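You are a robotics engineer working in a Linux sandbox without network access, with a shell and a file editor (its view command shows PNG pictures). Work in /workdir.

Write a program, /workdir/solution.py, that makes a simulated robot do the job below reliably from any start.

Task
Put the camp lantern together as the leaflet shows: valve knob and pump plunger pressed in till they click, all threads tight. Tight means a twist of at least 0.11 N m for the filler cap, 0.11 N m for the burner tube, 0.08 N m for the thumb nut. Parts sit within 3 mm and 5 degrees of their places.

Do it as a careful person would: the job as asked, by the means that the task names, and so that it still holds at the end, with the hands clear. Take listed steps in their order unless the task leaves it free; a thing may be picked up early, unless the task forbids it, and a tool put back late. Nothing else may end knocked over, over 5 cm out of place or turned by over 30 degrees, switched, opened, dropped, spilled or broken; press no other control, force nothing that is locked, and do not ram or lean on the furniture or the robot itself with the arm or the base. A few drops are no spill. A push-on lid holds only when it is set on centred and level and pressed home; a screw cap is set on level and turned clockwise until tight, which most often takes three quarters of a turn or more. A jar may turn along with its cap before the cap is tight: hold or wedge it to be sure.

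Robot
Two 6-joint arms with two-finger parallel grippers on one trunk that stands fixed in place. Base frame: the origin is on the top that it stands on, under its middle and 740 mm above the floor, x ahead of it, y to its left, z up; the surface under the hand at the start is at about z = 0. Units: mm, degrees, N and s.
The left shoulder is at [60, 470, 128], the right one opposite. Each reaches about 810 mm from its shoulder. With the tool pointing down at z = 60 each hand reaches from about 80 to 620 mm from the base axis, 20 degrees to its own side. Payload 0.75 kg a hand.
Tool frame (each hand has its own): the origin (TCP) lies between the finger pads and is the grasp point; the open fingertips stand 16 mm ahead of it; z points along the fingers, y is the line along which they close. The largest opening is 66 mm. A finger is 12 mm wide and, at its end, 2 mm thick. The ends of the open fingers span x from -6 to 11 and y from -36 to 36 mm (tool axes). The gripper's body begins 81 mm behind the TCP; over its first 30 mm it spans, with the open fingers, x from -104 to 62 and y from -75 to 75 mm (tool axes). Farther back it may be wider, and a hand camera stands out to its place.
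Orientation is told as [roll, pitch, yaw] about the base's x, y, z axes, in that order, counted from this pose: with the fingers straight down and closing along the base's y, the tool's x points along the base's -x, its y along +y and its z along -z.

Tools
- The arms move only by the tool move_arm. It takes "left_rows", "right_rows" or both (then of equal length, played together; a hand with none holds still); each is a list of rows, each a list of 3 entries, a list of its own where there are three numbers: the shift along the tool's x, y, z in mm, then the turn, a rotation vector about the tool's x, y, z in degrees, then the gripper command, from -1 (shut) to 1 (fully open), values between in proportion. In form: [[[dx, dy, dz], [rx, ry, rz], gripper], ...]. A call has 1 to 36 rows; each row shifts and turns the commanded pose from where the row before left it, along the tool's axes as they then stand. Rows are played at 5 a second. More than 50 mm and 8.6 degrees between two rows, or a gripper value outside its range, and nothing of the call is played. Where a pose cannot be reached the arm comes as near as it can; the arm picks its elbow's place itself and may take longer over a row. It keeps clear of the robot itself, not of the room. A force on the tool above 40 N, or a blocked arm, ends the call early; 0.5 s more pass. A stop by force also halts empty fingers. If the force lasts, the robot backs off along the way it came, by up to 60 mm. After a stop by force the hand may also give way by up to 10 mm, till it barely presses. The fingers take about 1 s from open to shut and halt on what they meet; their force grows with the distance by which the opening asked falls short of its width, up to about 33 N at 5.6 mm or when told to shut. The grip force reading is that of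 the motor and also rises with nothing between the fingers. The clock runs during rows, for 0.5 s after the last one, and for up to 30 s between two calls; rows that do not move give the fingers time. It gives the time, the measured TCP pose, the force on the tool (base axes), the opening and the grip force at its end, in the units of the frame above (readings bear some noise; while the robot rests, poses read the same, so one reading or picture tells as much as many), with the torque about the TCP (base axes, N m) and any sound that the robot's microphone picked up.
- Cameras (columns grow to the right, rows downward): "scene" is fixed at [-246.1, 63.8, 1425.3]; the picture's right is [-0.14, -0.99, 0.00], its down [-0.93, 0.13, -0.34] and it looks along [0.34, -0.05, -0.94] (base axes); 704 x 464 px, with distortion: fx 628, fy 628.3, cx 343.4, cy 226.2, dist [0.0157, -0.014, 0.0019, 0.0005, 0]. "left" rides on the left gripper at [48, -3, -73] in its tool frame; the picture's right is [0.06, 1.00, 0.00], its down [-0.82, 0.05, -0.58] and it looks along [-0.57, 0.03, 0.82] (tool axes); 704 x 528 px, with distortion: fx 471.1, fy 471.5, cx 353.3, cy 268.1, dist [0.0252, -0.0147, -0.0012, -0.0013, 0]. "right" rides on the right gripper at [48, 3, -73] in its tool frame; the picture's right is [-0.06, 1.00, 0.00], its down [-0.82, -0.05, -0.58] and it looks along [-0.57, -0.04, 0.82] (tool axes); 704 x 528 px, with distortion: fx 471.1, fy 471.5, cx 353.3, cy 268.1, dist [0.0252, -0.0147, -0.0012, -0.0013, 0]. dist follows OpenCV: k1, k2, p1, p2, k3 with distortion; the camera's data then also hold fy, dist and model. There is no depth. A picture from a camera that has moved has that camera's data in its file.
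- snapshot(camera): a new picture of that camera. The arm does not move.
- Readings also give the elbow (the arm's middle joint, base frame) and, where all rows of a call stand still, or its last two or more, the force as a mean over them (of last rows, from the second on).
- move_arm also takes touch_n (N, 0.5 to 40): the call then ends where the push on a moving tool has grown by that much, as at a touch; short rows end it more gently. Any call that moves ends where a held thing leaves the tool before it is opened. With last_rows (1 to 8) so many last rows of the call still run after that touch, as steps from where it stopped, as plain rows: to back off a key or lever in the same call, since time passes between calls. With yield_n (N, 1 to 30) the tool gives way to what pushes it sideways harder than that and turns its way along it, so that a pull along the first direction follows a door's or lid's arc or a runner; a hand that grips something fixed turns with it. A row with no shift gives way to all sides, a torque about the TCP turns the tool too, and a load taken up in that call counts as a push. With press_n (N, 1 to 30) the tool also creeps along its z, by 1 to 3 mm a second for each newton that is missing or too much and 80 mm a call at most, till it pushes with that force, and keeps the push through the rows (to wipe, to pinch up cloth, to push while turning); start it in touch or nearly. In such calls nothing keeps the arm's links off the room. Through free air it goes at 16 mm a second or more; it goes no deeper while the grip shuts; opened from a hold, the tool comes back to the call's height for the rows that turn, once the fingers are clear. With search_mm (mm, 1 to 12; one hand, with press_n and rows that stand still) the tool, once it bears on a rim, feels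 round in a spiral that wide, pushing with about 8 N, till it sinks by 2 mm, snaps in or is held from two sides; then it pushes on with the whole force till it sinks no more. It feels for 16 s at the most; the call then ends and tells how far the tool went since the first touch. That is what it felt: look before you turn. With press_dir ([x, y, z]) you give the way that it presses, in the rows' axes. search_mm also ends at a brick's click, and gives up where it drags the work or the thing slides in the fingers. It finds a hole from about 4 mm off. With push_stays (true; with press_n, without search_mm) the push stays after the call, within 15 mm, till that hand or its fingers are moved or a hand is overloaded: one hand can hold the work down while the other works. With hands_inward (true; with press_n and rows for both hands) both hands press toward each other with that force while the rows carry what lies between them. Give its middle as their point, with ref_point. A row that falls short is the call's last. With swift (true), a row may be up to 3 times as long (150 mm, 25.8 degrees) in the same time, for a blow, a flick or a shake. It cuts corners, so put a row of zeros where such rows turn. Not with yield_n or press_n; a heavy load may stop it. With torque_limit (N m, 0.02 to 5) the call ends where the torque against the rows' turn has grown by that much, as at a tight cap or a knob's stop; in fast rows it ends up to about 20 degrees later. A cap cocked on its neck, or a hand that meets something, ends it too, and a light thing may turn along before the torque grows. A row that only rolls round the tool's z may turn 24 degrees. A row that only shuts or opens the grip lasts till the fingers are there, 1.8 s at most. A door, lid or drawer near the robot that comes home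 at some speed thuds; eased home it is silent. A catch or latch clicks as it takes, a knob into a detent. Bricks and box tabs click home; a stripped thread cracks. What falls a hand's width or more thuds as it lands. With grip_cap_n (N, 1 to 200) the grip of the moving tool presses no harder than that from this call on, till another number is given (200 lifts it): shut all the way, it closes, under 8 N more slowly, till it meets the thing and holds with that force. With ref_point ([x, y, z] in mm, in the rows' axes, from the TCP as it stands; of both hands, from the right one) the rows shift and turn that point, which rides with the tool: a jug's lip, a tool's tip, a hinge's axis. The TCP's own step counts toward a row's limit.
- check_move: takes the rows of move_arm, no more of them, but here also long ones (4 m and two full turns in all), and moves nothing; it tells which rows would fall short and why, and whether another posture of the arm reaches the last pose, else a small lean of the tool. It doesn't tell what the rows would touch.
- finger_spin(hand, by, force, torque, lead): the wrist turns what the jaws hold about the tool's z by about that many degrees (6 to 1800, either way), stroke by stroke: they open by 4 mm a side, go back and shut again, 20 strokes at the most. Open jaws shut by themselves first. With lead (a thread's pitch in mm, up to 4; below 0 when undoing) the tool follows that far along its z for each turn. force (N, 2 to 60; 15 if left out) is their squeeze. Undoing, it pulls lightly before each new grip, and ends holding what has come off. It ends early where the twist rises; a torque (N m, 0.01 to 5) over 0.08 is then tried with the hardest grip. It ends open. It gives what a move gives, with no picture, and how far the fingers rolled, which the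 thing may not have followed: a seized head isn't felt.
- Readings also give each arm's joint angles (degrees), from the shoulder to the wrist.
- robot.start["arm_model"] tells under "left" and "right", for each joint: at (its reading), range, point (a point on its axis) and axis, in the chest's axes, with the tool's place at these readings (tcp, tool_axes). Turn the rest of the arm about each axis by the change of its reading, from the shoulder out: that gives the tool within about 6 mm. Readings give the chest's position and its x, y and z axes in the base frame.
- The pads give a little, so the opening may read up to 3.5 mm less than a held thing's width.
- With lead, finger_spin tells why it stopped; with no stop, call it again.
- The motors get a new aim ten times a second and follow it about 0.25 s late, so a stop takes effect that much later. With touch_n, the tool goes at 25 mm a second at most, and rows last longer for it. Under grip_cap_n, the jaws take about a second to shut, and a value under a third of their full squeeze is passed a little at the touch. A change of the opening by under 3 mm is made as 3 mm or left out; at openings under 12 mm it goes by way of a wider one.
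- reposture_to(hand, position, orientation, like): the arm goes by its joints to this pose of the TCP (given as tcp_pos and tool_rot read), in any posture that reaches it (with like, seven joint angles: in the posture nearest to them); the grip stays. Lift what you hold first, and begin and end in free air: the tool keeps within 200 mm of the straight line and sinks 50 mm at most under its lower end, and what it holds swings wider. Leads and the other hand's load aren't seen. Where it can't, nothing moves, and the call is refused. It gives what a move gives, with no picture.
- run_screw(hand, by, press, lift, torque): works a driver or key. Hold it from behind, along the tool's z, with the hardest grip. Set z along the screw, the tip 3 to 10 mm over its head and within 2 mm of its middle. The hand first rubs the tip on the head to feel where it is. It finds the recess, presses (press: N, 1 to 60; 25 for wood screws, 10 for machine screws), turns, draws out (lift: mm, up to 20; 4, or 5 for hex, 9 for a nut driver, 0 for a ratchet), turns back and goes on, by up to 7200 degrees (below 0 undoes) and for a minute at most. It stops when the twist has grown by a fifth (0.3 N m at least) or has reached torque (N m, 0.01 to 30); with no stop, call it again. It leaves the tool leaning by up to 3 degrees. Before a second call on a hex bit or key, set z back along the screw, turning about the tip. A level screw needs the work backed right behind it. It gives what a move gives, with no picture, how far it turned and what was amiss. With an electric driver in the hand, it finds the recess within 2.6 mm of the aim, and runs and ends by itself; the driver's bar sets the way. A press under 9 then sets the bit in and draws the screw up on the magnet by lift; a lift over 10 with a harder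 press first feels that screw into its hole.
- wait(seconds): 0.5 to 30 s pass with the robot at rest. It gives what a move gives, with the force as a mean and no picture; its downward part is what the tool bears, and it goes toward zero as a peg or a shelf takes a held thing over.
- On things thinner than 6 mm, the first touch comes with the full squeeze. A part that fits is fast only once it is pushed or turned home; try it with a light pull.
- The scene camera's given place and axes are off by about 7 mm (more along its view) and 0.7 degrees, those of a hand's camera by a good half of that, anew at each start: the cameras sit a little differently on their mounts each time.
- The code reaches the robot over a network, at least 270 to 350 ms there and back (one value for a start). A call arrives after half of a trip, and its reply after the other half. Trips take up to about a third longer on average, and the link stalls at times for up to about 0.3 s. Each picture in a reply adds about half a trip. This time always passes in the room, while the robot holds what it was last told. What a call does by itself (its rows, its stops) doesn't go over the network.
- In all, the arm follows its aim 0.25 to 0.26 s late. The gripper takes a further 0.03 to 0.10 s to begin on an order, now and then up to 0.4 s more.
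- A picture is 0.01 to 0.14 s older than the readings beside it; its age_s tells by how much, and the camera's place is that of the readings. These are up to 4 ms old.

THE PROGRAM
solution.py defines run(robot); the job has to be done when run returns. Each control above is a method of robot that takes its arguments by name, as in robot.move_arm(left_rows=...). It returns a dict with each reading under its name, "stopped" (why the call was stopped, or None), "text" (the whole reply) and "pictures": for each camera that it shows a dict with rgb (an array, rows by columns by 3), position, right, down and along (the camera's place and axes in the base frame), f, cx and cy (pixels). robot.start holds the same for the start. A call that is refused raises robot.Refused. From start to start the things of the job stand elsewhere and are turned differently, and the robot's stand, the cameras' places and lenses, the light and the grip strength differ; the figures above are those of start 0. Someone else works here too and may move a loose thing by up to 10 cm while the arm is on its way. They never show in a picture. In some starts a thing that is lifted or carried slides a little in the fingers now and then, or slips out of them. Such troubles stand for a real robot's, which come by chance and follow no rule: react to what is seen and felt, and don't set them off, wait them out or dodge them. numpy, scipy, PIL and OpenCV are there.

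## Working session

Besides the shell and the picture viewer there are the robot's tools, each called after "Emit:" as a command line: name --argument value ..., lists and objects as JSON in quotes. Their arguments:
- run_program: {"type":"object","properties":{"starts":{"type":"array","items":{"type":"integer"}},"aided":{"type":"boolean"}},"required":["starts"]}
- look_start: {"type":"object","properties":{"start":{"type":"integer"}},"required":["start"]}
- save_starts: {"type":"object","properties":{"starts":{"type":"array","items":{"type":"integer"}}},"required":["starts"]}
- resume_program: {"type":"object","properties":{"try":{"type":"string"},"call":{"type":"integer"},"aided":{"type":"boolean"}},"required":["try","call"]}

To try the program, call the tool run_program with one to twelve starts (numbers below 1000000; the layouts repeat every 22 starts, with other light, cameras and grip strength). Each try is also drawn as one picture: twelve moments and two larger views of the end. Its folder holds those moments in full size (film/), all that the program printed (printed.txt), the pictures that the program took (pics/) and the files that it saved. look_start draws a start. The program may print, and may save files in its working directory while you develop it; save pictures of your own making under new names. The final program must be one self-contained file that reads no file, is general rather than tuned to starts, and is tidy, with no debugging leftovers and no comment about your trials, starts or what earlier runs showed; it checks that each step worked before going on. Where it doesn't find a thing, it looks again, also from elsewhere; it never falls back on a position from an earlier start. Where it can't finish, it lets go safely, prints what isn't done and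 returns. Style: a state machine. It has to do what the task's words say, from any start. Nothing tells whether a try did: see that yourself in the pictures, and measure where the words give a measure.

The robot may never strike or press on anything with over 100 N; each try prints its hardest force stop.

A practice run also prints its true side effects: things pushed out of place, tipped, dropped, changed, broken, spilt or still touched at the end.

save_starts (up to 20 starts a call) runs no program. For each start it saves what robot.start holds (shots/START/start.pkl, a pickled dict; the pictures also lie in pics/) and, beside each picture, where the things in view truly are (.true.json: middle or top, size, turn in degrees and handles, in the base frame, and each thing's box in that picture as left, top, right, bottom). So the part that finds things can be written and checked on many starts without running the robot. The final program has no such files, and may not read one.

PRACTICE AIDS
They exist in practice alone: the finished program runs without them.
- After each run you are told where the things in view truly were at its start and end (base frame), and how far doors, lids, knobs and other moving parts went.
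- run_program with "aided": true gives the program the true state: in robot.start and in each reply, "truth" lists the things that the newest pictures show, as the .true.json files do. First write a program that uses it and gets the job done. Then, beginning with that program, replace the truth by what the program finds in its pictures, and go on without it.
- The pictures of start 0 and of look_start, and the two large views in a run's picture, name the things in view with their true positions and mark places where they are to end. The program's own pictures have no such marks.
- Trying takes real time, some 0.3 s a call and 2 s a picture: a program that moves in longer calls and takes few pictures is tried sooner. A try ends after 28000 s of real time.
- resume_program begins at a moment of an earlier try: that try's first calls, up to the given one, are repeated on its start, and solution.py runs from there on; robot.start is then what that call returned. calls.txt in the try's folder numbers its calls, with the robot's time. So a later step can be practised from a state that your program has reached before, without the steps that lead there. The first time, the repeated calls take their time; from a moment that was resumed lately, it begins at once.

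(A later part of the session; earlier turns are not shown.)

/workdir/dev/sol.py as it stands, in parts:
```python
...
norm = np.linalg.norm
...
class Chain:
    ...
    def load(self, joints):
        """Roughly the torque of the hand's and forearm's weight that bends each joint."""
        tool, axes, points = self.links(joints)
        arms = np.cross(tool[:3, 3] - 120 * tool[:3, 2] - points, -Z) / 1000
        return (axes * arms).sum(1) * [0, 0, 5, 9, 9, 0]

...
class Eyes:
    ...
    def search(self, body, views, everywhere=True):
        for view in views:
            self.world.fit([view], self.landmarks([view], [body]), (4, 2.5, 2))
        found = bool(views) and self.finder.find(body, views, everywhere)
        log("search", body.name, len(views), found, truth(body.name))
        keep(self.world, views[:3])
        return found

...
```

Emit:
run_program --starts '[154,158,160,163,164,166,168,170,171,172,175,177]'

```text
start 154: the program ran to its end; ended at 1774 s after 1060 calls; force stops 0; side effects: none; picture: runs/035_start154/film.png
truly, at the start (base frame, mm): lantern tank middle [283.0, -91.0, 70.0], turned -22.0 degrees; steel collar middle [415.0, 246.0, 25.0], turned 58.0 degrees; burner pan middle [226.0, -442.0, 13.0], turned 50.0 degrees; mesh mantle middle [220.0, 236.0, 29.0], turned 71.0 degrees; lantern globe middle [419.0, -290.0, 56.0], turned 6.0 degrees; globe guard middle [412.0, -437.0, 53.0], turned -169.0 degrees; lantern hood middle [242.0, -287.0, 19.0], turned -90.0 degrees; filler cap middle [290.0, 174.0, 16.0], turned 61.0 degrees; valve knob middle [174.0, 178.0, 13.0], turned 166.0 degrees; pump plunger middle [317.0, 97.0, 16.0], turned 107.0 degrees; burner tube middle [360.0, 80.0, 71.0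], turned -90.0 degrees; thumb nut middle [222.0, 60.0, 19.0], turned 83.0 degrees; green parts board middle [295.0, 150.0, 12.0], turned -90.0 degrees; blue parts board middle [310.0, -360.0, 3.0], turned -90.0 degrees; lantern leaflet middle [583.0, 203.0, 133.0], turned -90.0 degrees; teal t-shirt middle [569.0, -312.0, 30.0], its own corners (two of the hem, then the upper outer ends) [[577.0, -351.0, 4.0], [522.0, -338.0, 1.0], [565.0, -250.0, 1.0], [635.0, -375.0, 1.0]], the middle of its top edge [611.0, -315.0, 3.0], 20% lying open
truly, at the end (base frame, mm): lantern tank middle [280.0, -89.0, 70.0], turned -23.0 degrees; steel collar middle [280.0, -89.0, 91.0], turned -37.0 degrees; burner pan middle [279.0, -89.0, 119.0], turned 107.0 degrees; mesh mantle middle [280.0, -89.0, 168.0], turned 134.0 degrees; lantern globe middle [280.0, -88.0, 166.0], turned 53.0 degrees; globe guard middle [278.0, -89.0, 163.0], turned -95.0 degrees; lantern hood middle [280.0, -88.0, 228.0], turned -75.0 degrees; filler cap middle [231.0, -68.0, 80.0], turned -45.0 degrees; valve knob middle [259.0, -138.0, 80.0], turned 176.0 degrees; burner tube middle [280.0, -89.0, 191.0], turned -139.0 degrees; thumb nut middle [280.0, -89.0, 254.0], turned 73.0 degrees; blue parts board middle [310.0, -360.0, 3.0], turned -90.0 degrees; yellow plug middle [172.0, -553.0, 6.0], turned -130.0 degrees; yellow plug lead middle [304.0, -567.0, 2.0]; yellow plug middle [172.0, -581.0, 6.0], turned 109.0 degrees; green parts board middle [295.0, 150.0, 12.0], turned -90.0 degrees
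filler cap: it is not in the fingers as it should be
The lantern is put together.

start 158: the program ran to its end; ended at 1680 s after 941 calls; force stops 0; side effects: none; picture: runs/035_start158/film.png
truly, at the start (base frame, mm): lantern tank middle [355.0, 1.0, 70.0], turned -82.0 degrees; steel collar middle [449.0, 353.0, 25.0], turned 157.0 degrees; burner pan middle [275.0, -334.0, 13.0], turned -91.0 degrees; mesh mantle middle [441.0, 84.0, 17.0], turned 174.0 degrees; lantern globe middle [450.0, -236.0, 56.0], turned -13.0 degrees; globe guard middle [404.0, -368.0, 53.0], turned 98.0 degrees; lantern hood middle [285.0, -186.0, 19.0], turned -91.0 degrees; filler cap middle [320.0, 232.0, 16.0], turned -5.0 degrees; valve knob middle [248.0, 238.0, 16.0], turned -118.0 degrees; pump plunger middle [360.0, 128.0, 13.0], turned -28.0 degrees; burner tube middle [410.0, 180.0, 71.0], turned -90.0 degrees; thumb nut middle [462.0, 206.0, 16.0], turned 44.0 degrees; green parts board middle [345.0, 250.0, 12.0], turned -90.0 degrees; blue parts board middle [351.0, -261.0, 3.0], turned -91.0 degrees; lantern leaflet middle [625.0, 315.0, 133.0], turned -90.0 degrees; teal t-shirt middle [619.0, -213.0, 30.0], its own corners (two of the hem, then the upper outer ends) [[627.0, -251.0, 4.0], [572.0, -238.0, 1.0], [615.0, -150.0, 1.0], [685.0, -275.0, 1.0]], the middle of its top edge [661.0, -215.0, 3.0], 20% lying open
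truly, at the end (base frame, mm): lantern tank middle [227.0, -21.0, 70.0], turned -93.0 degrees; steel collar middle [227.0, -21.0, 91.0], turned 93.0 degrees; burner pan middle [227.0, -21.0, 119.0], turned -37.0 degrees; mesh mantle middle [227.0, -21.0, 168.0], turned 178.0 degrees; lantern globe middle [227.0, -22.0, 166.0], turned 46.0 degrees; globe guard middle [227.0, -23.0, 163.0], turned 112.0 degrees; lantern hood middle [227.0, -22.0, 228.0], turned -106.0 degrees; filler cap middle [229.0, 32.0, 80.0], turned -2.0 degrees; valve knob middle [173.0, -18.0, 80.0], turned -75.0 degrees; burner tube middle [227.0, -21.0, 191.0], turned -54.0 degrees; thumb nut middle [227.0, -21.0, 254.0], turned -74.0 degrees; white plug middle [222.0, -501.0, 6.0], turned 129.0 degrees; green parts board middle [345.0, 250.0, 12.0], turned -90.0 degrees; blue parts board middle [351.0, -261.0, 3.0], turned -91.0 degrees; yellow plug lead middle [354.0, -467.0, 2.0]; white plug middle [222.0, -529.0, 6.0], turned 104.0 degrees
filler cap: it does not sit in its place
lantern globe: it is not in the fingers as it should be
The lantern is put together.

start 160: the program ran to its end; ended at 1637 s after 926 calls; force stops 0; side effects: none; picture: runs/035_start160/film.png
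truly, at the start (base frame, mm): lantern tank middle [333.0, -102.0, 70.0], turned 170.0 degrees; steel collar middle [467.0, 236.0, 25.0], turned 90.0 degrees; burner pan middle [285.0, -435.0, 13.0], turned -90.0 degrees; mesh mantle middle [380.0, 149.0, 29.0], turned 41.0 degrees; lantern globe middle [463.0, -295.0, 56.0], turned 89.0 degrees; globe guard middle [439.0, -470.0, 53.0], turned -87.0 degrees; lantern hood middle [292.0, -287.0, 19.0], turned -90.0 degrees; filler cap middle [230.0, 226.0, 14.0], turned 78.0 degrees; valve knob middle [311.0, 223.0, 16.0], turned 37.0 degrees; pump plunger middle [456.0, 137.0, 13.0], turned 25.0 degrees; burner tube middle [410.0, 80.0, 71.0], turned -90.0 degrees; thumb nut middle [251.0, 84.0, 19.0], turned 74.0 degrees; green parts board middle [345.0, 150.0, 12.0], turned -90.0 degrees; blue parts board middle [360.0, -360.0, 3.0], turned -90.0 degrees; lantern leaflet middle [625.0, 215.0, 133.0], turned -90.0 degrees; teal t-shirt middle [619.0, -313.0, 30.0], its own corners (two of the hem, then the upper outer ends) [[627.0, -351.0, 4.0], [572.0, -338.0, 1.0], [615.0, -250.0, 1.0], [685.0, -375.0, 1.0]], the middle of its top edge [661.0, -315.0, 3.0], 20% lying open
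truly, at the end (base frame, mm): lantern tank middle [336.0, -114.0, 70.0], turned 158.0 degrees; steel collar middle [337.0, -114.0, 91.0], turned 11.0 degrees; burner pan middle [337.0, -114.0, 119.0], turned -51.0 degrees; mesh mantle middle [337.0, -114.0, 168.0], turned -39.0 degrees; lantern globe middle [337.0, -115.0, 166.0], turned 132.0 degrees; globe guard middle [335.0, -114.0, 163.0], turned -43.0 degrees; lantern hood middle [337.0, -114.0, 229.0], turned -77.0 degrees; filler cap middle [385.0, -134.0, 80.0], turned -83.0 degrees; valve knob middle [357.0, -64.0, 80.0], turned -24.0 degrees; pump plunger middle [287.0, -94.0, 53.0], turned -21.0 degrees; burner tube middle [336.0, -114.0, 191.0], turned -171.0 degrees; thumb nut middle [336.0, -114.0, 254.0], turned 13.0 degrees; blue parts board middle [360.0, -360.0, 3.0], turned -90.0 degrees; yellow plug lead middle [354.0, -567.0, 2.0]; green parts board middle [345.0, 150.0, 12.0], turned -90.0 degrees; white plug middle [222.0, -629.0, 6.0], turned 104.0 degrees
The lantern is put together.

start 163: the program ran to its end; ended at 1754 s after 977 calls; force stops 0; side effects: none; picture: runs/035_start163/film.png
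truly, at the start (base frame, mm): lantern tank middle [394.0, -73.0, 70.0], turned -165.0 degrees; steel collar middle [438.0, 223.0, 27.0], turned -69.0 degrees; burner pan middle [285.0, -435.0, 13.0], turned -90.0 degrees; mesh mantle middle [323.0, 84.0, 29.0], turned -152.0 degrees; lantern globe middle [443.0, -279.0, 56.0], turned 142.0 degrees; globe guard middle [442.0, -472.0, 53.0], turned -99.0 degrees; lantern hood middle [268.0, -268.0, 19.0], turned 163.0 degrees; filler cap middle [346.0, 191.0, 16.0], turned 31.0 degrees; valve knob middle [216.0, 157.0, 10.0], turned 105.0 degrees; pump plunger middle [373.0, 257.0, 13.0], turned 123.0 degrees; burner tube middle [410.0, 80.0, 71.0], turned -90.0 degrees; thumb nut middle [275.0, 80.0, 19.0], turned -90.0 degrees; green parts board middle [345.0, 150.0, 12.0], turned -90.0 degrees; blue parts board middle [360.0, -360.0, 3.0], turned -90.0 degrees; lantern leaflet middle [625.0, 215.0, 133.0], turned -90.0 degrees; teal t-shirt middle [619.0, -313.0, 30.0], its own corners (two of the hem, then the upper outer ends) [[627.0, -351.0, 4.0], [572.0, -338.0, 1.0], [615.0, -250.0, 1.0], [685.0, -375.0, 1.0]], the middle of its top edge [661.0, -315.0, 3.0], 20% lying open
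truly, at the end (base frame, mm): lantern tank middle [328.0, -116.0, 70.0], turned 179.0 degrees; steel collar middle [328.0, -116.0, 91.0], turned -147.0 degrees; burner pan middle [329.0, -117.0, 119.0], turned -37.0 degrees; mesh mantle middle [329.0, -116.0, 168.0], turned -162.0 degrees; lantern globe middle [329.0, -116.0, 166.0], turned 174.0 degrees; globe guard middle [328.0, -116.0, 163.0], turned -23.0 degrees; lantern hood middle [328.0, -116.0, 229.0], turned -178.0 degrees; valve knob middle [329.0, -62.0, 80.0], turned 54.0 degrees; pump plunger middle [275.0, -116.0, 53.0], turned 43.0 degrees; burner tube middle [328.0, -116.0, 191.0], turned -145.0 degrees; thumb nut middle [328.0, -116.0, 254.0], turned -137.0 degrees; blue parts board middle [360.0, -360.0, 3.0], turned -90.0 degrees; yellow plug middle [222.0, -553.0, 6.0], turned -130.0 degrees; yellow plug middle [222.0, -581.0, 6.0], turned 109.0 degrees; yellow plug lead middle [354.0, -567.0, 2.0]; green parts board middle [345.0, 150.0, 12.0], turned -90.0 degrees
steel collar: the left arm fell short: stopped in row 6 (left hand): the held thing left the tool; the commanded pose is now the measured one
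The lantern is put together.

start 164: the program ran to its end; ended at 1743 s after 996 calls; force stops 0; side effects: none; picture: runs/035_start164/film.png
truly, at the start (base frame, mm): lantern tank middle [345.0, -99.0, 70.0], turned -89.0 degrees; steel collar middle [382.0, 237.0, 27.0], turned -170.0 degrees; burner pan middle [285.0, -435.0, 13.0], turned -90.0 degrees; mesh mantle middle [446.0, 136.0, 29.0], turned 16.0 degrees; lantern globe middle [420.0, -350.0, 56.0], turned 92.0 degrees; globe guard middle [409.0, -472.0, 53.0], turned -4.0 degrees; lantern hood middle [246.0, -283.0, 19.0], turned 173.0 degrees; filler cap middle [231.0, 95.0, 15.0], turned 161.0 degrees; valve knob middle [339.0, 165.0, 16.0], turned 142.0 degrees; pump plunger middle [240.0, 229.0, 12.0], turned -115.0 degrees; burner tube middle [410.0, 80.0, 71.0], turned -90.0 degrees; thumb nut middle [451.0, 74.0, 19.0], turned 179.0 degrees; green parts board middle [345.0, 150.0, 12.0], turned -90.0 degrees; blue parts board middle [360.0, -360.0, 3.0], turned -90.0 degrees; lantern leaflet middle [624.0, 208.0, 133.0], turned -89.0 degrees; teal t-shirt middle [619.0, -313.0, 30.0], its own corners (two of the hem, then the upper outer ends) [[627.0, -351.0, 4.0], [572.0, -338.0, 1.0], [615.0, -250.0, 1.0], [685.0, -375.0, 1.0]], the middle of its top edge [661.0, -315.0, 3.0], 20% lying open
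truly, at the end (base frame, mm): lantern tank middle [350.0, -103.0, 70.0], turned -95.0 degrees; steel collar middle [350.0, -103.0, 91.0], turned 110.0 degrees; burner pan middle [350.0, -103.0, 119.0], turned -33.0 degrees; mesh mantle middle [349.0, -103.0, 168.0], turned -22.0 degrees; lantern globe middle [350.0, -101.0, 166.0], turned 146.0 degrees; globe guard middle [350.0, -103.0, 163.0], turned 57.0 degrees; lantern hood middle [349.0, -103.0, 228.0], turned -171.0 degrees; filler cap middle [354.0, -50.0, 80.0], turned -23.0 degrees; valve knob middle [296.0, -99.0, 80.0], turned 46.0 degrees; pump plunger middle [345.0, -156.0, 53.0], turned -2.0 degrees; burner tube middle [350.0, -103.0, 191.0], turned -170.0 degrees; thumb nut middle [350.0, -103.0, 254.0], turned 129.0 degrees; blue parts board middle [360.0, -360.0, 3.0], turned -90.0 degrees; yellow plug middle [222.0, -553.0, 6.0], turned -130.0 degrees; yellow plug lead middle [354.0, -567.0, 2.0]; green parts board middle [345.0, 150.0, 12.0], turned -90.0 degrees
The lantern is put together.

start 166: the program ran to its end; ended at 1598 s after 925 calls; force stops 0; side effects: none; picture: runs/035_start166/film.png
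truly, at the start (base frame, mm): lantern tank middle [365.0, -90.0, 70.0], turned 166.0 degrees; steel collar middle [405.0, 210.0, 27.0], turned -90.0 degrees; burner pan middle [285.0, -435.0, 13.0], turned -90.0 degrees; mesh mantle middle [340.0, 80.0, 29.0], turned -90.0 degrees; lantern globe middle [430.0, -285.0, 56.0], turned -90.0 degrees; globe guard middle [426.0, -420.0, 53.0], turned -127.0 degrees; lantern hood middle [263.0, -294.0, 19.0], turned 174.0 degrees; filler cap middle [311.0, 213.0, 16.0], turned 67.0 degrees; valve knob middle [215.0, 110.0, 10.0], turned 178.0 degrees; pump plunger middle [367.0, 126.0, 16.0], turned -89.0 degrees; burner tube middle [410.0, 80.0, 71.0], turned -90.0 degrees; thumb nut middle [275.0, 80.0, 19.0], turned -90.0 degrees; green parts board middle [345.0, 150.0, 12.0], turned -90.0 degrees; blue parts board middle [360.0, -360.0, 3.0], turned -90.0 degrees; lantern leaflet middle [628.0, 153.0, 133.0], turned -89.0 degrees; teal t-shirt middle [619.0, -313.0, 30.0], its own corners (two of the hem, then the upper outer ends) [[627.0, -351.0, 4.0], [572.0, -338.0, 1.0], [615.0, -250.0, 1.0], [685.0, -375.0, 1.0]], the middle of its top edge [661.0, -315.0, 3.0], 20% lying open
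truly, at the end (base frame, mm): lantern tank middle [345.0, -123.0, 70.0], turned 158.0 degrees; steel collar middle [345.0, -124.0, 91.0], turned -180.0 degrees; burner pan middle [345.0, -123.0, 119.0], turned -78.0 degrees; mesh mantle middle [345.0, -123.0, 168.0], turned -98.0 degrees; lantern globe middle [346.0, -123.0, 166.0], turned -44.0 degrees; globe guard middle [345.0, -123.0, 163.0], turned -86.0 degrees; lantern hood middle [346.0, -123.0, 228.0], turned -166.0 degrees; valve knob middle [365.0, -73.0, 80.0], turned 106.0 degrees; pump plunger middle [296.0, -103.0, 53.0], turned 156.0 degrees; burner tube middle [345.0, -123.0, 191.0], turned 165.0 degrees; thumb nut middle [345.0, -123.0, 254.0], turned 165.0 degrees; blue parts board middle [360.0, -360.0, 3.0], turned -90.0 degrees; yellow plug middle [222.0, -553.0, 6.0], turned -130.0 degrees; yellow plug middle [222.0, -581.0, 6.0], turned 109.0 degrees; yellow plug lead middle [354.0, -567.0, 2.0]; white plug middle [222.0, -601.0, 6.0], turned 129.0 degrees
The lantern is put together.

start 168: the program ran to its end; ended at 1971 s after 1092 calls; force stops 0; side effects: none; picture: runs/035_start168/film.png
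truly, at the start (base frame, mm): lantern tank middle [341.0, -92.0, 70.0], turned -169.0 degrees; steel collar middle [385.0, 254.0, 27.0], turned -53.0 degrees; burner pan middle [282.0, -449.0, 13.0], turned -91.0 degrees; mesh mantle middle [365.0, 46.0, 29.0], turned 165.0 degrees; lantern globe middle [430.0, -302.0, 56.0], turned -91.0 degrees; globe guard middle [450.0, -471.0, 53.0], turned 4.0 degrees; lantern hood middle [259.0, -295.0, 19.0], turned -27.0 degrees; filler cap middle [223.0, 131.0, 13.0], turned -158.0 degrees; valve knob middle [320.0, 144.0, 16.0], turned -93.0 degrees; pump plunger middle [436.0, 162.0, 16.0], turned 93.0 degrees; burner tube middle [410.0, 80.0, 71.0], turned -90.0 degrees; thumb nut middle [275.0, 80.0, 19.0], turned -90.0 degrees; green parts board middle [345.0, 150.0, 12.0], turned -90.0 degrees; blue parts board middle [358.0, -375.0, 3.0], turned -91.0 degrees; teal t-shirt middle [619.0, -313.0, 30.0], its own corners (two of the hem, then the upper outer ends) [[627.0, -351.0, 4.0], [572.0, -338.0, 1.0], [615.0, -250.0, 1.0], [685.0, -375.0, 1.0]], the middle of its top edge [661.0, -315.0, 3.0], 20% lying open; lantern leaflet middle [627.0, 212.0, 133.0], turned -88.0 degrees
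truly, at the end (base frame, mm): lantern tank middle [320.0, -116.0, 70.0], turned -172.0 degrees; steel collar middle [320.0, -116.0, 91.0], turned -39.0 degrees; burner pan middle [321.0, -115.0, 119.0], turned -49.0 degrees; mesh mantle middle [321.0, -115.0, 168.0], turned -173.0 degrees; lantern globe middle [319.0, -115.0, 166.0], turned -70.0 degrees; globe guard middle [319.0, -116.0, 163.0], turned 77.0 degrees; lantern hood middle [320.0, -115.0, 229.0], turned -3.0 degrees; filler cap middle [373.0, -109.0, 80.0], turned 148.0 degrees; valve knob middle [313.0, -62.0, 80.0], turned -89.0 degrees; pump plunger middle [268.0, -123.0, 53.0], turned -90.0 degrees; burner tube middle [320.0, -116.0, 191.0], turned -137.0 degrees; thumb nut middle [320.0, -116.0, 254.0], turned -127.0 degrees; blue parts board middle [358.0, -375.0, 3.0], turned -91.0 degrees; yellow plug middle [222.0, -553.0, 6.0], turned -130.0 degrees; yellow plug middle [222.0, -581.0, 6.0], turned 109.0 degrees; yellow plug lead middle [354.0, -567.0, 2.0]
pump plunger: the left arm fell short: stopped in row 7 (left hand): the held thing left the tool; the commanded pose is now the measured one
pump plunger: the fingers did not close on it
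The lantern is put together.

start 170: the program ran to its end; ended at 1732 s after 1015 calls; force stops 0; side effects: none; picture: runs/035_start170/film.png
truly, at the start (base frame, mm): lantern tank middle [352.0, -84.0, 70.0], turned -16.0 degrees; steel collar middle [427.0, 240.0, 27.0], turned -17.0 degrees; burner pan middle [278.0, -426.0, 13.0], turned -92.0 degrees; mesh mantle middle [359.0, 136.0, 29.0], turned 127.0 degrees; lantern globe middle [439.0, -321.0, 56.0], turned -138.0 degrees; globe guard middle [408.0, -461.0, 53.0], turned 93.0 degrees; lantern hood middle [291.0, -278.0, 19.0], turned -92.0 degrees; filler cap middle [312.0, 219.0, 16.0], turned -120.0 degrees; valve knob middle [224.0, 202.0, 13.0], turned 8.0 degrees; pump plunger middle [284.0, 76.0, 16.0], turned 20.0 degrees; burner tube middle [410.0, 80.0, 71.0], turned -90.0 degrees; thumb nut middle [468.0, 50.0, 15.0], turned 89.0 degrees; green parts board middle [345.0, 150.0, 12.0], turned -90.0 degrees; blue parts board middle [356.0, -354.0, 3.0], turned -92.0 degrees; lantern leaflet middle [629.0, 216.0, 133.0], turned -89.0 degrees; teal t-shirt middle [619.0, -313.0, 30.0], its own corners (two of the hem, then the upper outer ends) [[627.0, -351.0, 4.0], [572.0, -338.0, 1.0], [615.0, -250.0, 1.0], [685.0, -375.0, 1.0]], the middle of its top edge [661.0, -315.0, 3.0], 20% lying open
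truly, at the end (base frame, mm): lantern tank middle [300.0, -102.0, 70.0], turned -27.0 degrees; steel collar middle [300.0, -102.0, 91.0], turned -97.0 degrees; burner pan middle [300.0, -102.0, 119.0], turned -50.0 degrees; mesh mantle middle [300.0, -102.0, 168.0], turned 129.0 degrees; lantern globe middle [300.0, -102.0, 166.0], turned -104.0 degrees; globe guard middle [299.0, -101.0, 163.0], turned 160.0 degrees; lantern hood middle [301.0, -101.0, 229.0], turned -76.0 degrees; filler cap middle [253.0, -77.0, 80.0], turned 178.0 degrees; valve knob middle [276.0, -149.0, 80.0], turned -102.0 degrees; burner tube middle [300.0, -102.0, 191.0], turned -165.0 degrees; thumb nut middle [300.0, -102.0, 254.0], turned -69.0 degrees; blue parts board middle [356.0, -354.0, 3.0], turned -92.0 degrees; yellow plug lead middle [354.0, -567.0, 2.0]; green parts board middle [345.0, 150.0, 12.0], turned -90.0 degrees; white plug middle [222.0, -629.0, 6.0], turned 104.0 degrees; white plug lead middle [354.0, -615.0, 2.0]
The lantern is put together.

start 171: the program ran to its end; ended at 1750 s after 988 calls; force stops 0; side effects: none; picture: runs/035_start171/film.png
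truly, at the start (base frame, mm): lantern tank middle [304.0, -87.0, 70.0], turned -97.0 degrees; steel collar middle [454.0, 197.0, 27.0], turned 166.0 degrees; burner pan middle [264.0, -452.0, 13.0], turned -113.0 degrees; mesh mantle middle [509.0, 102.0, 16.0], turned 91.0 degrees; lantern globe middle [425.0, -309.0, 56.0], turned 9.0 degrees; globe guard middle [419.0, -442.0, 53.0], turned -92.0 degrees; lantern hood middle [285.0, -291.0, 19.0], turned -92.0 degrees; filler cap middle [224.0, 209.0, 13.0], turned -25.0 degrees; valve knob middle [263.0, 130.0, 16.0], turned -60.0 degrees; pump plunger middle [342.0, 65.0, 16.0], turned 88.0 degrees; burner tube middle [410.0, 80.0, 71.0], turned -90.0 degrees; thumb nut middle [348.0, 235.0, 19.0], turned -57.0 degrees; green parts board middle [345.0, 150.0, 12.0], turned -90.0 degrees; blue parts board middle [351.0, -365.0, 3.0], turned -92.0 degrees; lantern leaflet middle [630.0, 95.0, 133.0], turned -90.0 degrees; teal t-shirt middle [619.0, -313.0, 30.0], its own corners (two of the hem, then the upper outer ends) [[627.0, -351.0, 4.0], [572.0, -338.0, 1.0], [615.0, -250.0, 1.0], [685.0, -375.0, 1.0]], the middle of its top edge [661.0, -315.0, 3.0], 20% lying open
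truly, at the end (base frame, mm): lantern tank middle [302.0, -91.0, 70.0], turned -114.0 degrees; steel collar middle [302.0, -91.0, 91.0], turned 82.0 degrees; burner pan middle [302.0, -91.0, 119.0], turned -83.0 degrees; mesh mantle middle [302.0, -91.0, 168.0], turned -21.0 degrees; lantern globe middle [303.0, -90.0, 166.0], turned 50.0 degrees; globe guard middle [301.0, -92.0, 163.0], turned -22.0 degrees; lantern hood middle [303.0, -90.0, 229.0], turned -85.0 degrees; filler cap middle [324.0, -43.0, 80.0], turned -122.0 degrees; valve knob middle [253.0, -69.0, 80.0], turned -120.0 degrees; pump plunger middle [280.0, -140.0, 53.0], turned 28.0 degrees; burner tube middle [302.0, -91.0, 191.0], turned 162.0 degrees; thumb nut middle [302.0, -91.0, 254.0], turned 8.0 degrees; blue parts board middle [351.0, -365.0, 3.0], turned -92.0 degrees; yellow plug middle [222.0, -553.0, 6.0], turned -130.0 degrees; yellow plug middle [222.0, -581.0, 6.0], turned 109.0 degrees; yellow plug lead middle [354.0, -567.0, 2.0]
The lantern is put together.

start 172: the program ran to its end; ended at 1655 s after 1004 calls; force stops 0; side effects: none; picture: runs/035_start172/film.png
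truly, at the start (base frame, mm): lantern tank middle [379.0, -86.0, 70.0], turned 1.0 degrees; steel collar middle [450.0, 239.0, 26.0], turned -60.0 degrees; burner pan middle [293.0, -439.0, 13.0], turned -89.0 degrees; mesh mantle middle [365.0, 150.0, 29.0], turned -90.0 degrees; lantern globe middle [435.0, -285.0, 56.0], turned -89.0 degrees; globe guard middle [438.0, -435.0, 53.0], turned -89.0 degrees; lantern hood middle [275.0, -275.0, 19.0], turned -53.0 degrees; filler cap middle [314.0, 229.0, 16.0], turned 179.0 degrees; valve knob middle [304.0, 168.0, 16.0], turned 60.0 degrees; pump plunger middle [383.0, 210.0, 16.0], turned 84.0 degrees; burner tube middle [410.0, 80.0, 71.0], turned -90.0 degrees; thumb nut middle [463.0, 84.0, 16.0], turned 70.0 degrees; green parts board middle [345.0, 150.0, 12.0], turned -90.0 degrees; lantern leaflet middle [629.0, 90.0, 133.0], turned -90.0 degrees; blue parts board middle [366.0, -362.0, 3.0], turned -89.0 degrees; teal t-shirt middle [619.0, -313.0, 30.0], its own corners (two of the hem, then the upper outer ends) [[627.0, -351.0, 4.0], [572.0, -338.0, 1.0], [615.0, -250.0, 1.0], [685.0, -375.0, 1.0]], the middle of its top edge [661.0, -315.0, 3.0], 20% lying open
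truly, at the end (base frame, mm): lantern tank middle [322.0, -115.0, 70.0], turned -1.0 degrees; steel collar middle [322.0, -116.0, 91.0], turned -122.0 degrees; burner pan middle [322.0, -116.0, 119.0], turned -55.0 degrees; mesh mantle middle [322.0, -115.0, 168.0], turned -108.0 degrees; lantern globe middle [323.0, -115.0, 166.0], turned -42.0 degrees; globe guard middle [324.0, -116.0, 163.0], turned -32.0 degrees; lantern hood middle [323.0, -115.0, 228.0], turned -25.0 degrees; filler cap middle [269.0, -114.0, 80.0], turned 88.0 degrees; valve knob middle [321.0, -169.0, 80.0], turned 66.0 degrees; burner tube middle [322.0, -115.0, 191.0], turned -144.0 degrees; thumb nut middle [322.0, -115.0, 254.0], turned -103.0 degrees; blue parts board middle [367.0, -362.0, 3.0], turned -89.0 degrees; yellow plug middle [222.0, -553.0, 6.0], turned -130.0 degrees; yellow plug middle [222.0, -581.0, 6.0], turned 109.0 degrees; yellow plug lead middle [354.0, -567.0, 2.0]; green parts board middle [344.0, 151.0, 12.0], turned -90.0 degrees
globe guard: it is gone from under the hand
The lantern is put together.

start 175: the program ran to its end; ended at 1702 s after 928 calls; force stops 0; side effects: none; picture: runs/035_start175/film.png
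truly, at the start (base frame, mm): lantern tank middle [401.0, 7.0, 70.0], turned 4.0 degrees; steel collar middle [454.0, 297.0, 27.0], turned -47.0 degrees; burner pan middle [280.0, -345.0, 13.0], turned -87.0 degrees; mesh mantle middle [356.0, 145.0, 29.0], turned -129.0 degrees; lantern globe middle [433.0, -198.0, 56.0], turned 4.0 degrees; globe guard middle [439.0, -359.0, 53.0], turned -149.0 degrees; lantern hood middle [281.0, -197.0, 19.0], turned -87.0 degrees; filler cap middle [226.0, 243.0, 13.0], turned 54.0 degrees; valve knob middle [347.0, 215.0, 16.0], turned 104.0 degrees; pump plunger middle [397.0, 232.0, 16.0], turned 166.0 degrees; burner tube middle [410.0, 180.0, 71.0], turned -90.0 degrees; thumb nut middle [256.0, 161.0, 19.0], turned 75.0 degrees; green parts board middle [345.0, 250.0, 12.0], turned -90.0 degrees; blue parts board middle [352.0, -266.0, 3.0], turned -87.0 degrees; lantern leaflet middle [625.0, 315.0, 133.0], turned -90.0 degrees; teal t-shirt middle [619.0, -212.0, 30.0], its own corners (two of the hem, then the upper outer ends) [[627.0, -251.0, 4.0], [572.0, -238.0, 1.0], [615.0, -150.0, 1.0], [685.0, -275.0, 1.0]], the middle of its top edge [661.0, -215.0, 3.0], 20% lying open
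truly, at the end (base frame, mm): lantern tank middle [231.0, -42.0, 70.0], turned 12.0 degrees; steel collar middle [231.0, -42.0, 91.0], turned -91.0 degrees; burner pan middle [231.0, -42.0, 119.0], turned -57.0 degrees; mesh mantle middle [231.0, -42.0, 168.0], turned 165.0 degrees; lantern globe middle [230.0, -42.0, 166.0], turned 53.0 degrees; globe guard middle [229.0, -42.0, 163.0], turned -76.0 degrees; lantern hood middle [231.0, -41.0, 228.0], turned -86.0 degrees; filler cap middle [179.0, -53.0, 80.0], turned -123.0 degrees; valve knob middle [242.0, -95.0, 80.0], turned 106.0 degrees; pump plunger middle [283.0, -31.0, 53.0], turned 49.0 degrees; burner tube middle [231.0, -42.0, 191.0], turned 158.0 degrees; thumb nut middle [231.0, -42.0, 254.0], turned 132.0 degrees; yellow plug middle [222.0, -453.0, 6.0], turned -130.0 degrees; yellow plug middle [222.0, -481.0, 6.0], turned 109.0 degrees; white plug middle [222.0, -501.0, 6.0], turned 129.0 degrees; yellow plug lead middle [354.0, -467.0, 2.0]
pump plunger: it is not in the fingers as it should be
The lantern is put together.

start 177: the program ran to its end; ended at 1739 s after 1004 calls; force stops 0; side effects: none; picture: runs/035_start177/film.png
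truly, at the start (base frame, mm): lantern tank middle [234.0, -97.0, 70.0], turned 6.0 degrees; steel collar middle [366.0, 145.0, 27.0], turned -141.0 degrees; burner pan middle [240.0, -432.0, 13.0], turned -88.0 degrees; mesh mantle middle [290.0, 80.0, 29.0], turned -90.0 degrees; lantern globe middle [304.0, -292.0, 56.0], turned -84.0 degrees; globe guard middle [385.0, -427.0, 53.0], turned -88.0 degrees; lantern hood middle [175.0, -274.0, 19.0], turned -93.0 degrees; filler cap middle [167.0, 135.0, 10.0], turned -50.0 degrees; valve knob middle [248.0, 148.0, 16.0], turned -168.0 degrees; pump plunger middle [397.0, 33.0, 10.0], turned -107.0 degrees; burner tube middle [360.0, 80.0, 71.0], turned -90.0 degrees; thumb nut middle [201.0, 63.0, 19.0], turned -55.0 degrees; green parts board middle [295.0, 150.0, 12.0], turned -90.0 degrees; blue parts board middle [312.0, -355.0, 3.0], turned -88.0 degrees; lantern leaflet middle [581.0, 210.0, 133.0], turned -92.0 degrees; teal t-shirt middle [569.0, -313.0, 30.0], its own corners (two of the hem, then the upper outer ends) [[577.0, -351.0, 4.0], [522.0, -338.0, 1.0], [565.0, -250.0, 1.0], [635.0, -375.0, 1.0]], the middle of its top edge [611.0, -315.0, 3.0], 20% lying open
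truly, at the end (base frame, mm): lantern tank middle [235.0, -102.0, 70.0], turned 3.0 degrees; steel collar middle [235.0, -102.0, 91.0], turned -168.0 degrees; burner pan middle [235.0, -102.0, 119.0], turned -44.0 degrees; mesh mantle middle [235.0, -102.0, 168.0], turned -166.0 degrees; lantern globe middle [235.0, -101.0, 166.0], turned -85.0 degrees; globe guard middle [234.0, -103.0, 163.0], turned -74.0 degrees; lantern hood middle [234.0, -101.0, 228.0], turned -61.0 degrees; filler cap middle [182.0, -105.0, 80.0], turned -18.0 degrees; valve knob middle [238.0, -156.0, 80.0], turned -40.0 degrees; pump plunger middle [288.0, -99.0, 53.0], turned 37.0 degrees; burner tube middle [235.0, -102.0, 191.0], turned -141.0 degrees; thumb nut middle [235.0, -102.0, 254.0], turned -36.0 degrees; blue parts board middle [312.0, -355.0, 3.0], turned -88.0 degrees; yellow plug middle [172.0, -553.0, 6.0], turned -130.0 degrees; yellow plug lead middle [304.0, -567.0, 2.0]; yellow plug middle [172.0, -581.0, 6.0], turned 109.0 degrees
globe guard: it does not sit in its place
The lantern is put together.
```

```bash
cd /workdir; ls runs/035_start154 runs/035_start154/film; ls runs/035_start154/pics | tail -5; tail -5 runs/035_start154/calls.txt; cat runs/035_start154/printed.txt
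```

```text
runs/035_start154:
calls.txt
film
film.png
pics
printed.txt
solution.py

runs/035_start154/film:
00_0s.png
01_51s.png
02_117s.png
03_189s.png
04_274s.png
05_426s.png
06_592s.png
07_860s.png
08_1005s.png
09_1244s.png
10_1453s.png
11_1774s.png
988_left.png
997_right.json
997_right.png
998_left.json
998_left.png
1056 1760.9 s snapshot
1057 1764.8 s move_arm
1058 1765.2 s snapshot
1059 1770.0 s move_arm
1060 1773.4 s move_arm
filler cap: it is not in the fingers as it should be
The lantern is put together.
```

View /workdir/runs/035_start154/film.png

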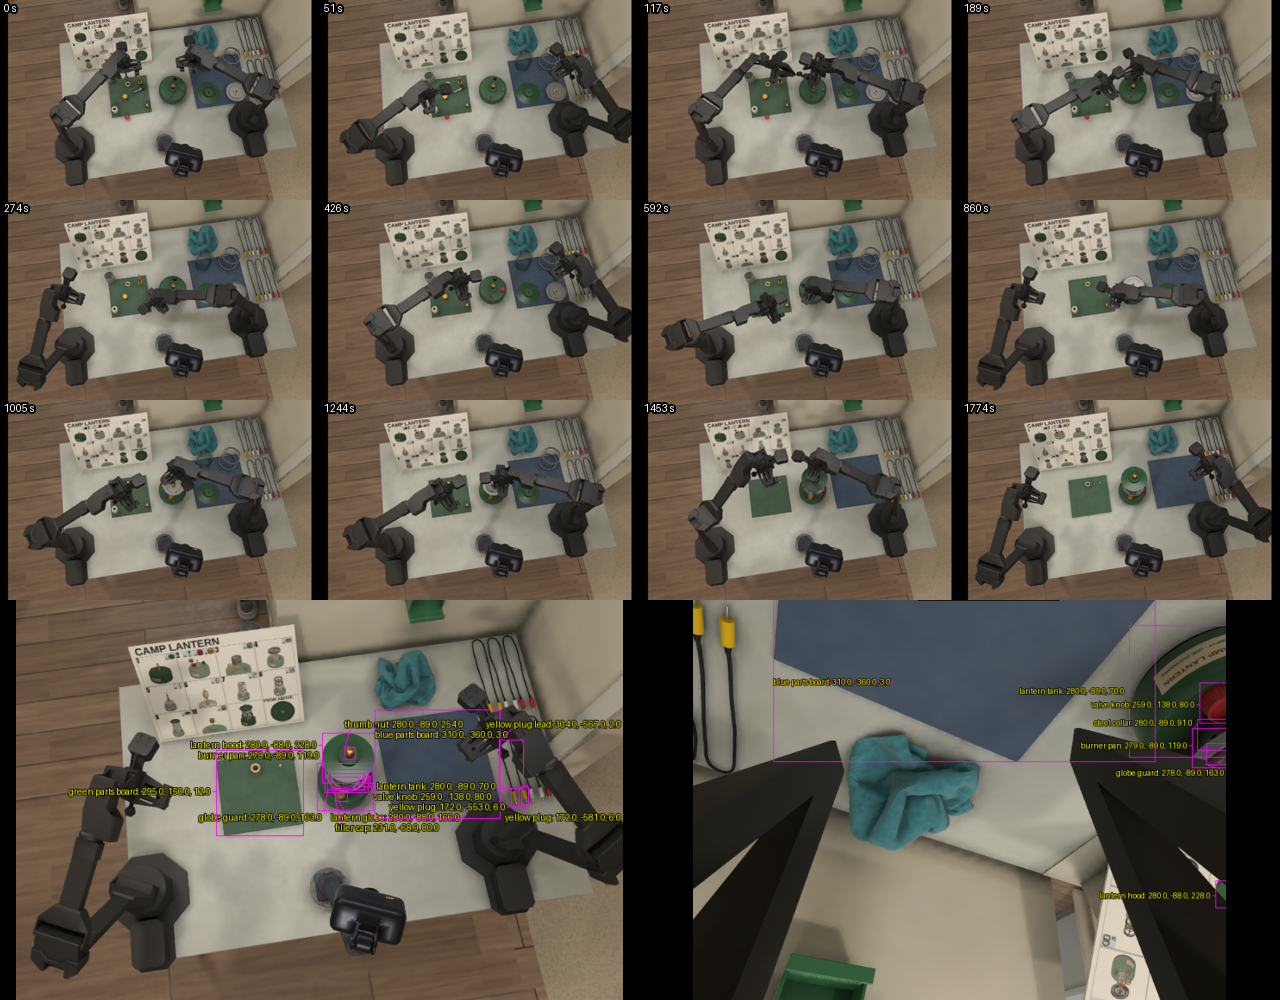

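```bash
cd /workdir && cat runs/035_start154/pics/998_left.json; echo; grep -n -E "^(PLUNGER|CAP|KNOB|TUBE|NUT) ?=" -A9 solution.py | head -90; ls runs/035_start154/pics | wc -l
```

```text
{"position": [252.1, 163.1, 451.6], "right": [0.9788, 0.2048, -0.007], "down": [0.1243, -0.5665, 0.8146], "along": [0.1628, -0.7982, -0.58], "f": 471.1, "cx": 353.3, "cy": 268.1, "fy": 471.5, "dist": [0.0252, -0.0147, -0.0012, -0.0013, 0], "model": "radial", "age_s": 0.042}
514
```

```bash
cd /workdir && grep -n -E "PLUNGER|\bCAP\b" solution.py | head -40; sed -n '/^PLUNGER/,+45p' solution.py | head -5; grep -n "pump plunger" -B3 -A14 solution.py | head -80
```

```text
272-              soft=(2, 3), at=FILLER_NECK),
273-        Lathe([(0, 70), (4, 70), (4, 83), (3, 84), (0, 84)], "-BBB", soft=(2, 3), at=VALVE_STEM),
274-        Lathe([(8, 70.1), (7.6, 70.1), (0, 70.1)], "-D", at=PUMP_HOLE)),
275:    "pump plunger": Shape(
276-        11, 75,
277-        Lathe([(0, 0), (5.6, 0), (7, 1.8), (7, 11.3), (3, 11.3), (3, 47.7), (7, 47.7), (7, 57),
278-               (11, 57), (11, 73.5), (9.5, 75), (0, 75)], "TTTTSSSDDDD", soft=(1, 2, 9, 10))),
279-    "valve knob": Shape(
280-        13, 20, Lathe([(0, 0), (13, 0), (13, 18), (11, 20), (0, 20)], "RRRR")),
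281-    "filler cap": Shape(
282-        15, 19, Lathe([(0, 0), (15, 0), (15, 17), (13, 19), (0, 19)], "BBBB")),
283-    "steel collar": Shape(
284-        28, 42, Lathe([(25.3, 1), (25.3, 0), (28, 0), (28, 42), (25.3, 42), (25.3, 1)], "-SSS-"),
285-        either_way=True),
286-    "burner pan": Shape(
287-        56, 14,
288-        Lathe([(4.6, 0), (56, 0), (56, 11.5), (53.6, 11.5), (53.6, 2.5), (40, 2.5), (40, 6), (38, 6),
289-               (38, 2.5), (14, 2.5), (14, 14), (4.6, 14), (4.6, 1)], "SSSSSSSSSSS-", soft=(6, 8))),
--
1349-
1350-TANK = Part("tank", (0, 0, 0), 0, ((94, 18, 0),))
1351-LEAFLET = [
1352:    Part("pump plunger", (*PUMP_HOLE, 15.5), 70, ((69, 22, 0),),
1353-         ((32, 6, 0), (21, 6, 0), (6, 14, 0), (63, 22, 0)), clicks=True),
1354-    Part("valve knob", (*VALVE_STEM, 70), 84, ((13, 26, 0),), ((9, 26, 0),), clicks=True),
1355-    Part("filler cap", (*FILLER_NECK, 70.5), 83, ((13, 30, 0),), ((8, 30, 0),), twist=0.11),
1356-    Part("steel collar", (0, 0, 70), 77, ((34, 56, 0),), ((18, 56, 0),), squeeze=15),
1357-    Part("burner pan", (0, 0, 112), 140, ((13.5, 28, 0),)),
1358-    Part("burner tube", (0, 0, 126), 140, ((72, 14, 0),), ((10, 24, 0), (38, 14, 0)), twist=0.11,
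1359-         foot=(15, 24, 0)),
1360-    Part("mesh mantle", (0, 0, 146), 212, ((34, 34, 0),), ((15, 34, 0), (22, 34, 0)), squeeze=6),
1361-    Part("lantern globe", (0, 0, 116), 121, ((93, 3, 42.5), (93, 3, -42.5))),
1362-    Part("globe guard", (0, 0, 116), 124, ((95, 3.3, 49.3), (95, 3.3, -49.3))),
1363-    Part("lantern hood", (0, 0, 216), 256, ((22, 52, 0),)),
1364-    Part("thumb nut", (0, 0, 242), 256, ((12, 24, 0),), ((8, 24, 0),), twist=0.08),
1365-]
1366-SPINS = np.array([turn(Z * spin) for spin in range(0, 360, 15)])
--
1745-        groups = [[pose()], lying, [grounded(shape, turn(X * 180))]]
1746-        if shape.either_way:
1747-            return [groups[0]] + [lying[:len(lying) // 2]] * (not shape.clear)
1748:        return [groups[1], groups[0], groups[2]] if body.name == "pump plunger" else groups
1749-
1750-    def tinted(self, view, shape, points):
1751-        """Whether a view has all of a shape's telling colours about some points."""
1752-        pixels = view.project(carry(inverse(self.world.camera(view)), points))
1753-        (left, top), (right, bottom) = np.clip([pixels.min(0), pixels.max(0)], 0, view.size - 1).astype(int)
1754-        return all((view.colours[letter].reshape(view.free.shape)[top:bottom + 1, left:right + 1] > 100).sum() > 20
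1755-                   for letter in set(shape.colours) - {"-"})
1756-
1757-    def before_leaflet(self, spots):
1758-        """The leaflet stands behind the green board, and its drawings are not to be taken for parts."""
1759-        board = self.world["green board"]
1760-        return (spots[:, 1] < -130) | (spots[:, 0] < (self.world.middle(board)[0] + 183 if board.known else 530))
1761-
1762-    def likelihood(self, body, spots, home):
--
1954-                      (320, -20, -40, 35)]}
1955-    PLAINEST_FIRST = ["green board", "blue board", "lantern hood", "burner pan", "globe guard", "burner tube",
1956-                      "plunger stand", "valve knob", "filler cap", "steel collar", "thumb nut", "mesh mantle",
1957:                      "pump plunger", "lantern globe"]
1958-    SEEN, CLEARLY = 0.3, 0.55       # scores of a thing that is where it is thought to be
1959-    # Other headings and slants for a viewpoint that is out of reach, the nearest first.
1960-    SWERVES = sorted(itertools.product(range(-90, 91, 15), (0, -12, 12, -24)),
1961-                     key=lambda swerve: abs(swerve[0]) + 2 * abs(swerve[1]))
1962-
1963-    def __init__(self, world, arms):
1964-        self.world, self.arms, self.finder = world, arms, Finder(world)
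1965-        self.tank = world["tank"]
1966-        self.lost, self.missed, self.doubted = set(), set(), collections.Counter()
1967-        self.variety = {arm: itertools.cycle([(0, 0), (12, 5), (-12, 0), (0, 10), (20, 0)]) for arm in arms}
1968-
1969-    # Getting pictures.
1970-
1971-    def viewpoint(self, arm, room, target, heading, slant, distances=(320, 390)):
```

```bash
cd /workdir && cat > dev/t50.py <<'E'
import json, glob, sys, re, numpy as np, cv2
# start, tank x, y, yaw, fitting offset in the tank frame
cases = [(154,280,-89,-23,53),(158,227,-21,-93,53),(170,300,-102,-27,53),(172,322,-115,-1,53),(163,328,-116,179,-53),(166,345,-123,158,-53),(160,336,-114,158,53)]
rows=[]
for s,x,y,yaw,off in cases:
    a=np.radians(yaw); out=np.array([np.cos(a),np.sin(a),0])*np.sign(off)
    p=np.array([x,y,80.])+out*53
    fs=sorted(glob.glob(f'runs/035_start{s}/pics/*.json'), key=lambda f:-int(re.search(r'/(\d+)_',f).group(1)))
    tiles=[]
    for f in fs:
        c=json.load(open(f))
        if 'position' not in c: continue
        d=p-np.array(c['position']); z=d@c['along']
        if z<60: continue
        u=c['cx']+c['f']*(d@c['right'])/z; v=c['cy']+c['f']*(d@c['down'])/z
        e=-d/np.linalg.norm(d)
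        h=e[:2]/np.linalg.norm(e[:2])
        if h@out[:2]<-0.25 or e[2]>0.85: continue
        if not(40<u<660 and 40<v<490): continue
        im=cv2.imread(f.replace('.json','.png')); r=int(c['f']*62/z)
        im=cv2.copyMakeBorder(im,300,300,300,300,cv2.BORDER_CONSTANT)
        t=cv2.resize(im[int(v)+300-r:int(v)+300+r,int(u)+300-r:int(u)+300+r],(240,240),interpolation=cv2.INTER_CUBIC)
        if c['down'][2]>0: t=t[::-1,::-1].copy()
        cv2.putText(t,f"{s} {f.split('/')[-1][:-5]}",(3,14),0,0.5,(0,255,255),1)
        tiles.append(t)
        if len(tiles)==5: break
    tiles+= [np.zeros((240,240,3),np.uint8)]*(5-len(tiles))
    rows.append(np.hstack(tiles))
cv2.imwrite('dev/hidden035.png',np.vstack(rows))
E
python dev/t50.py
```

```text
(no output)
```

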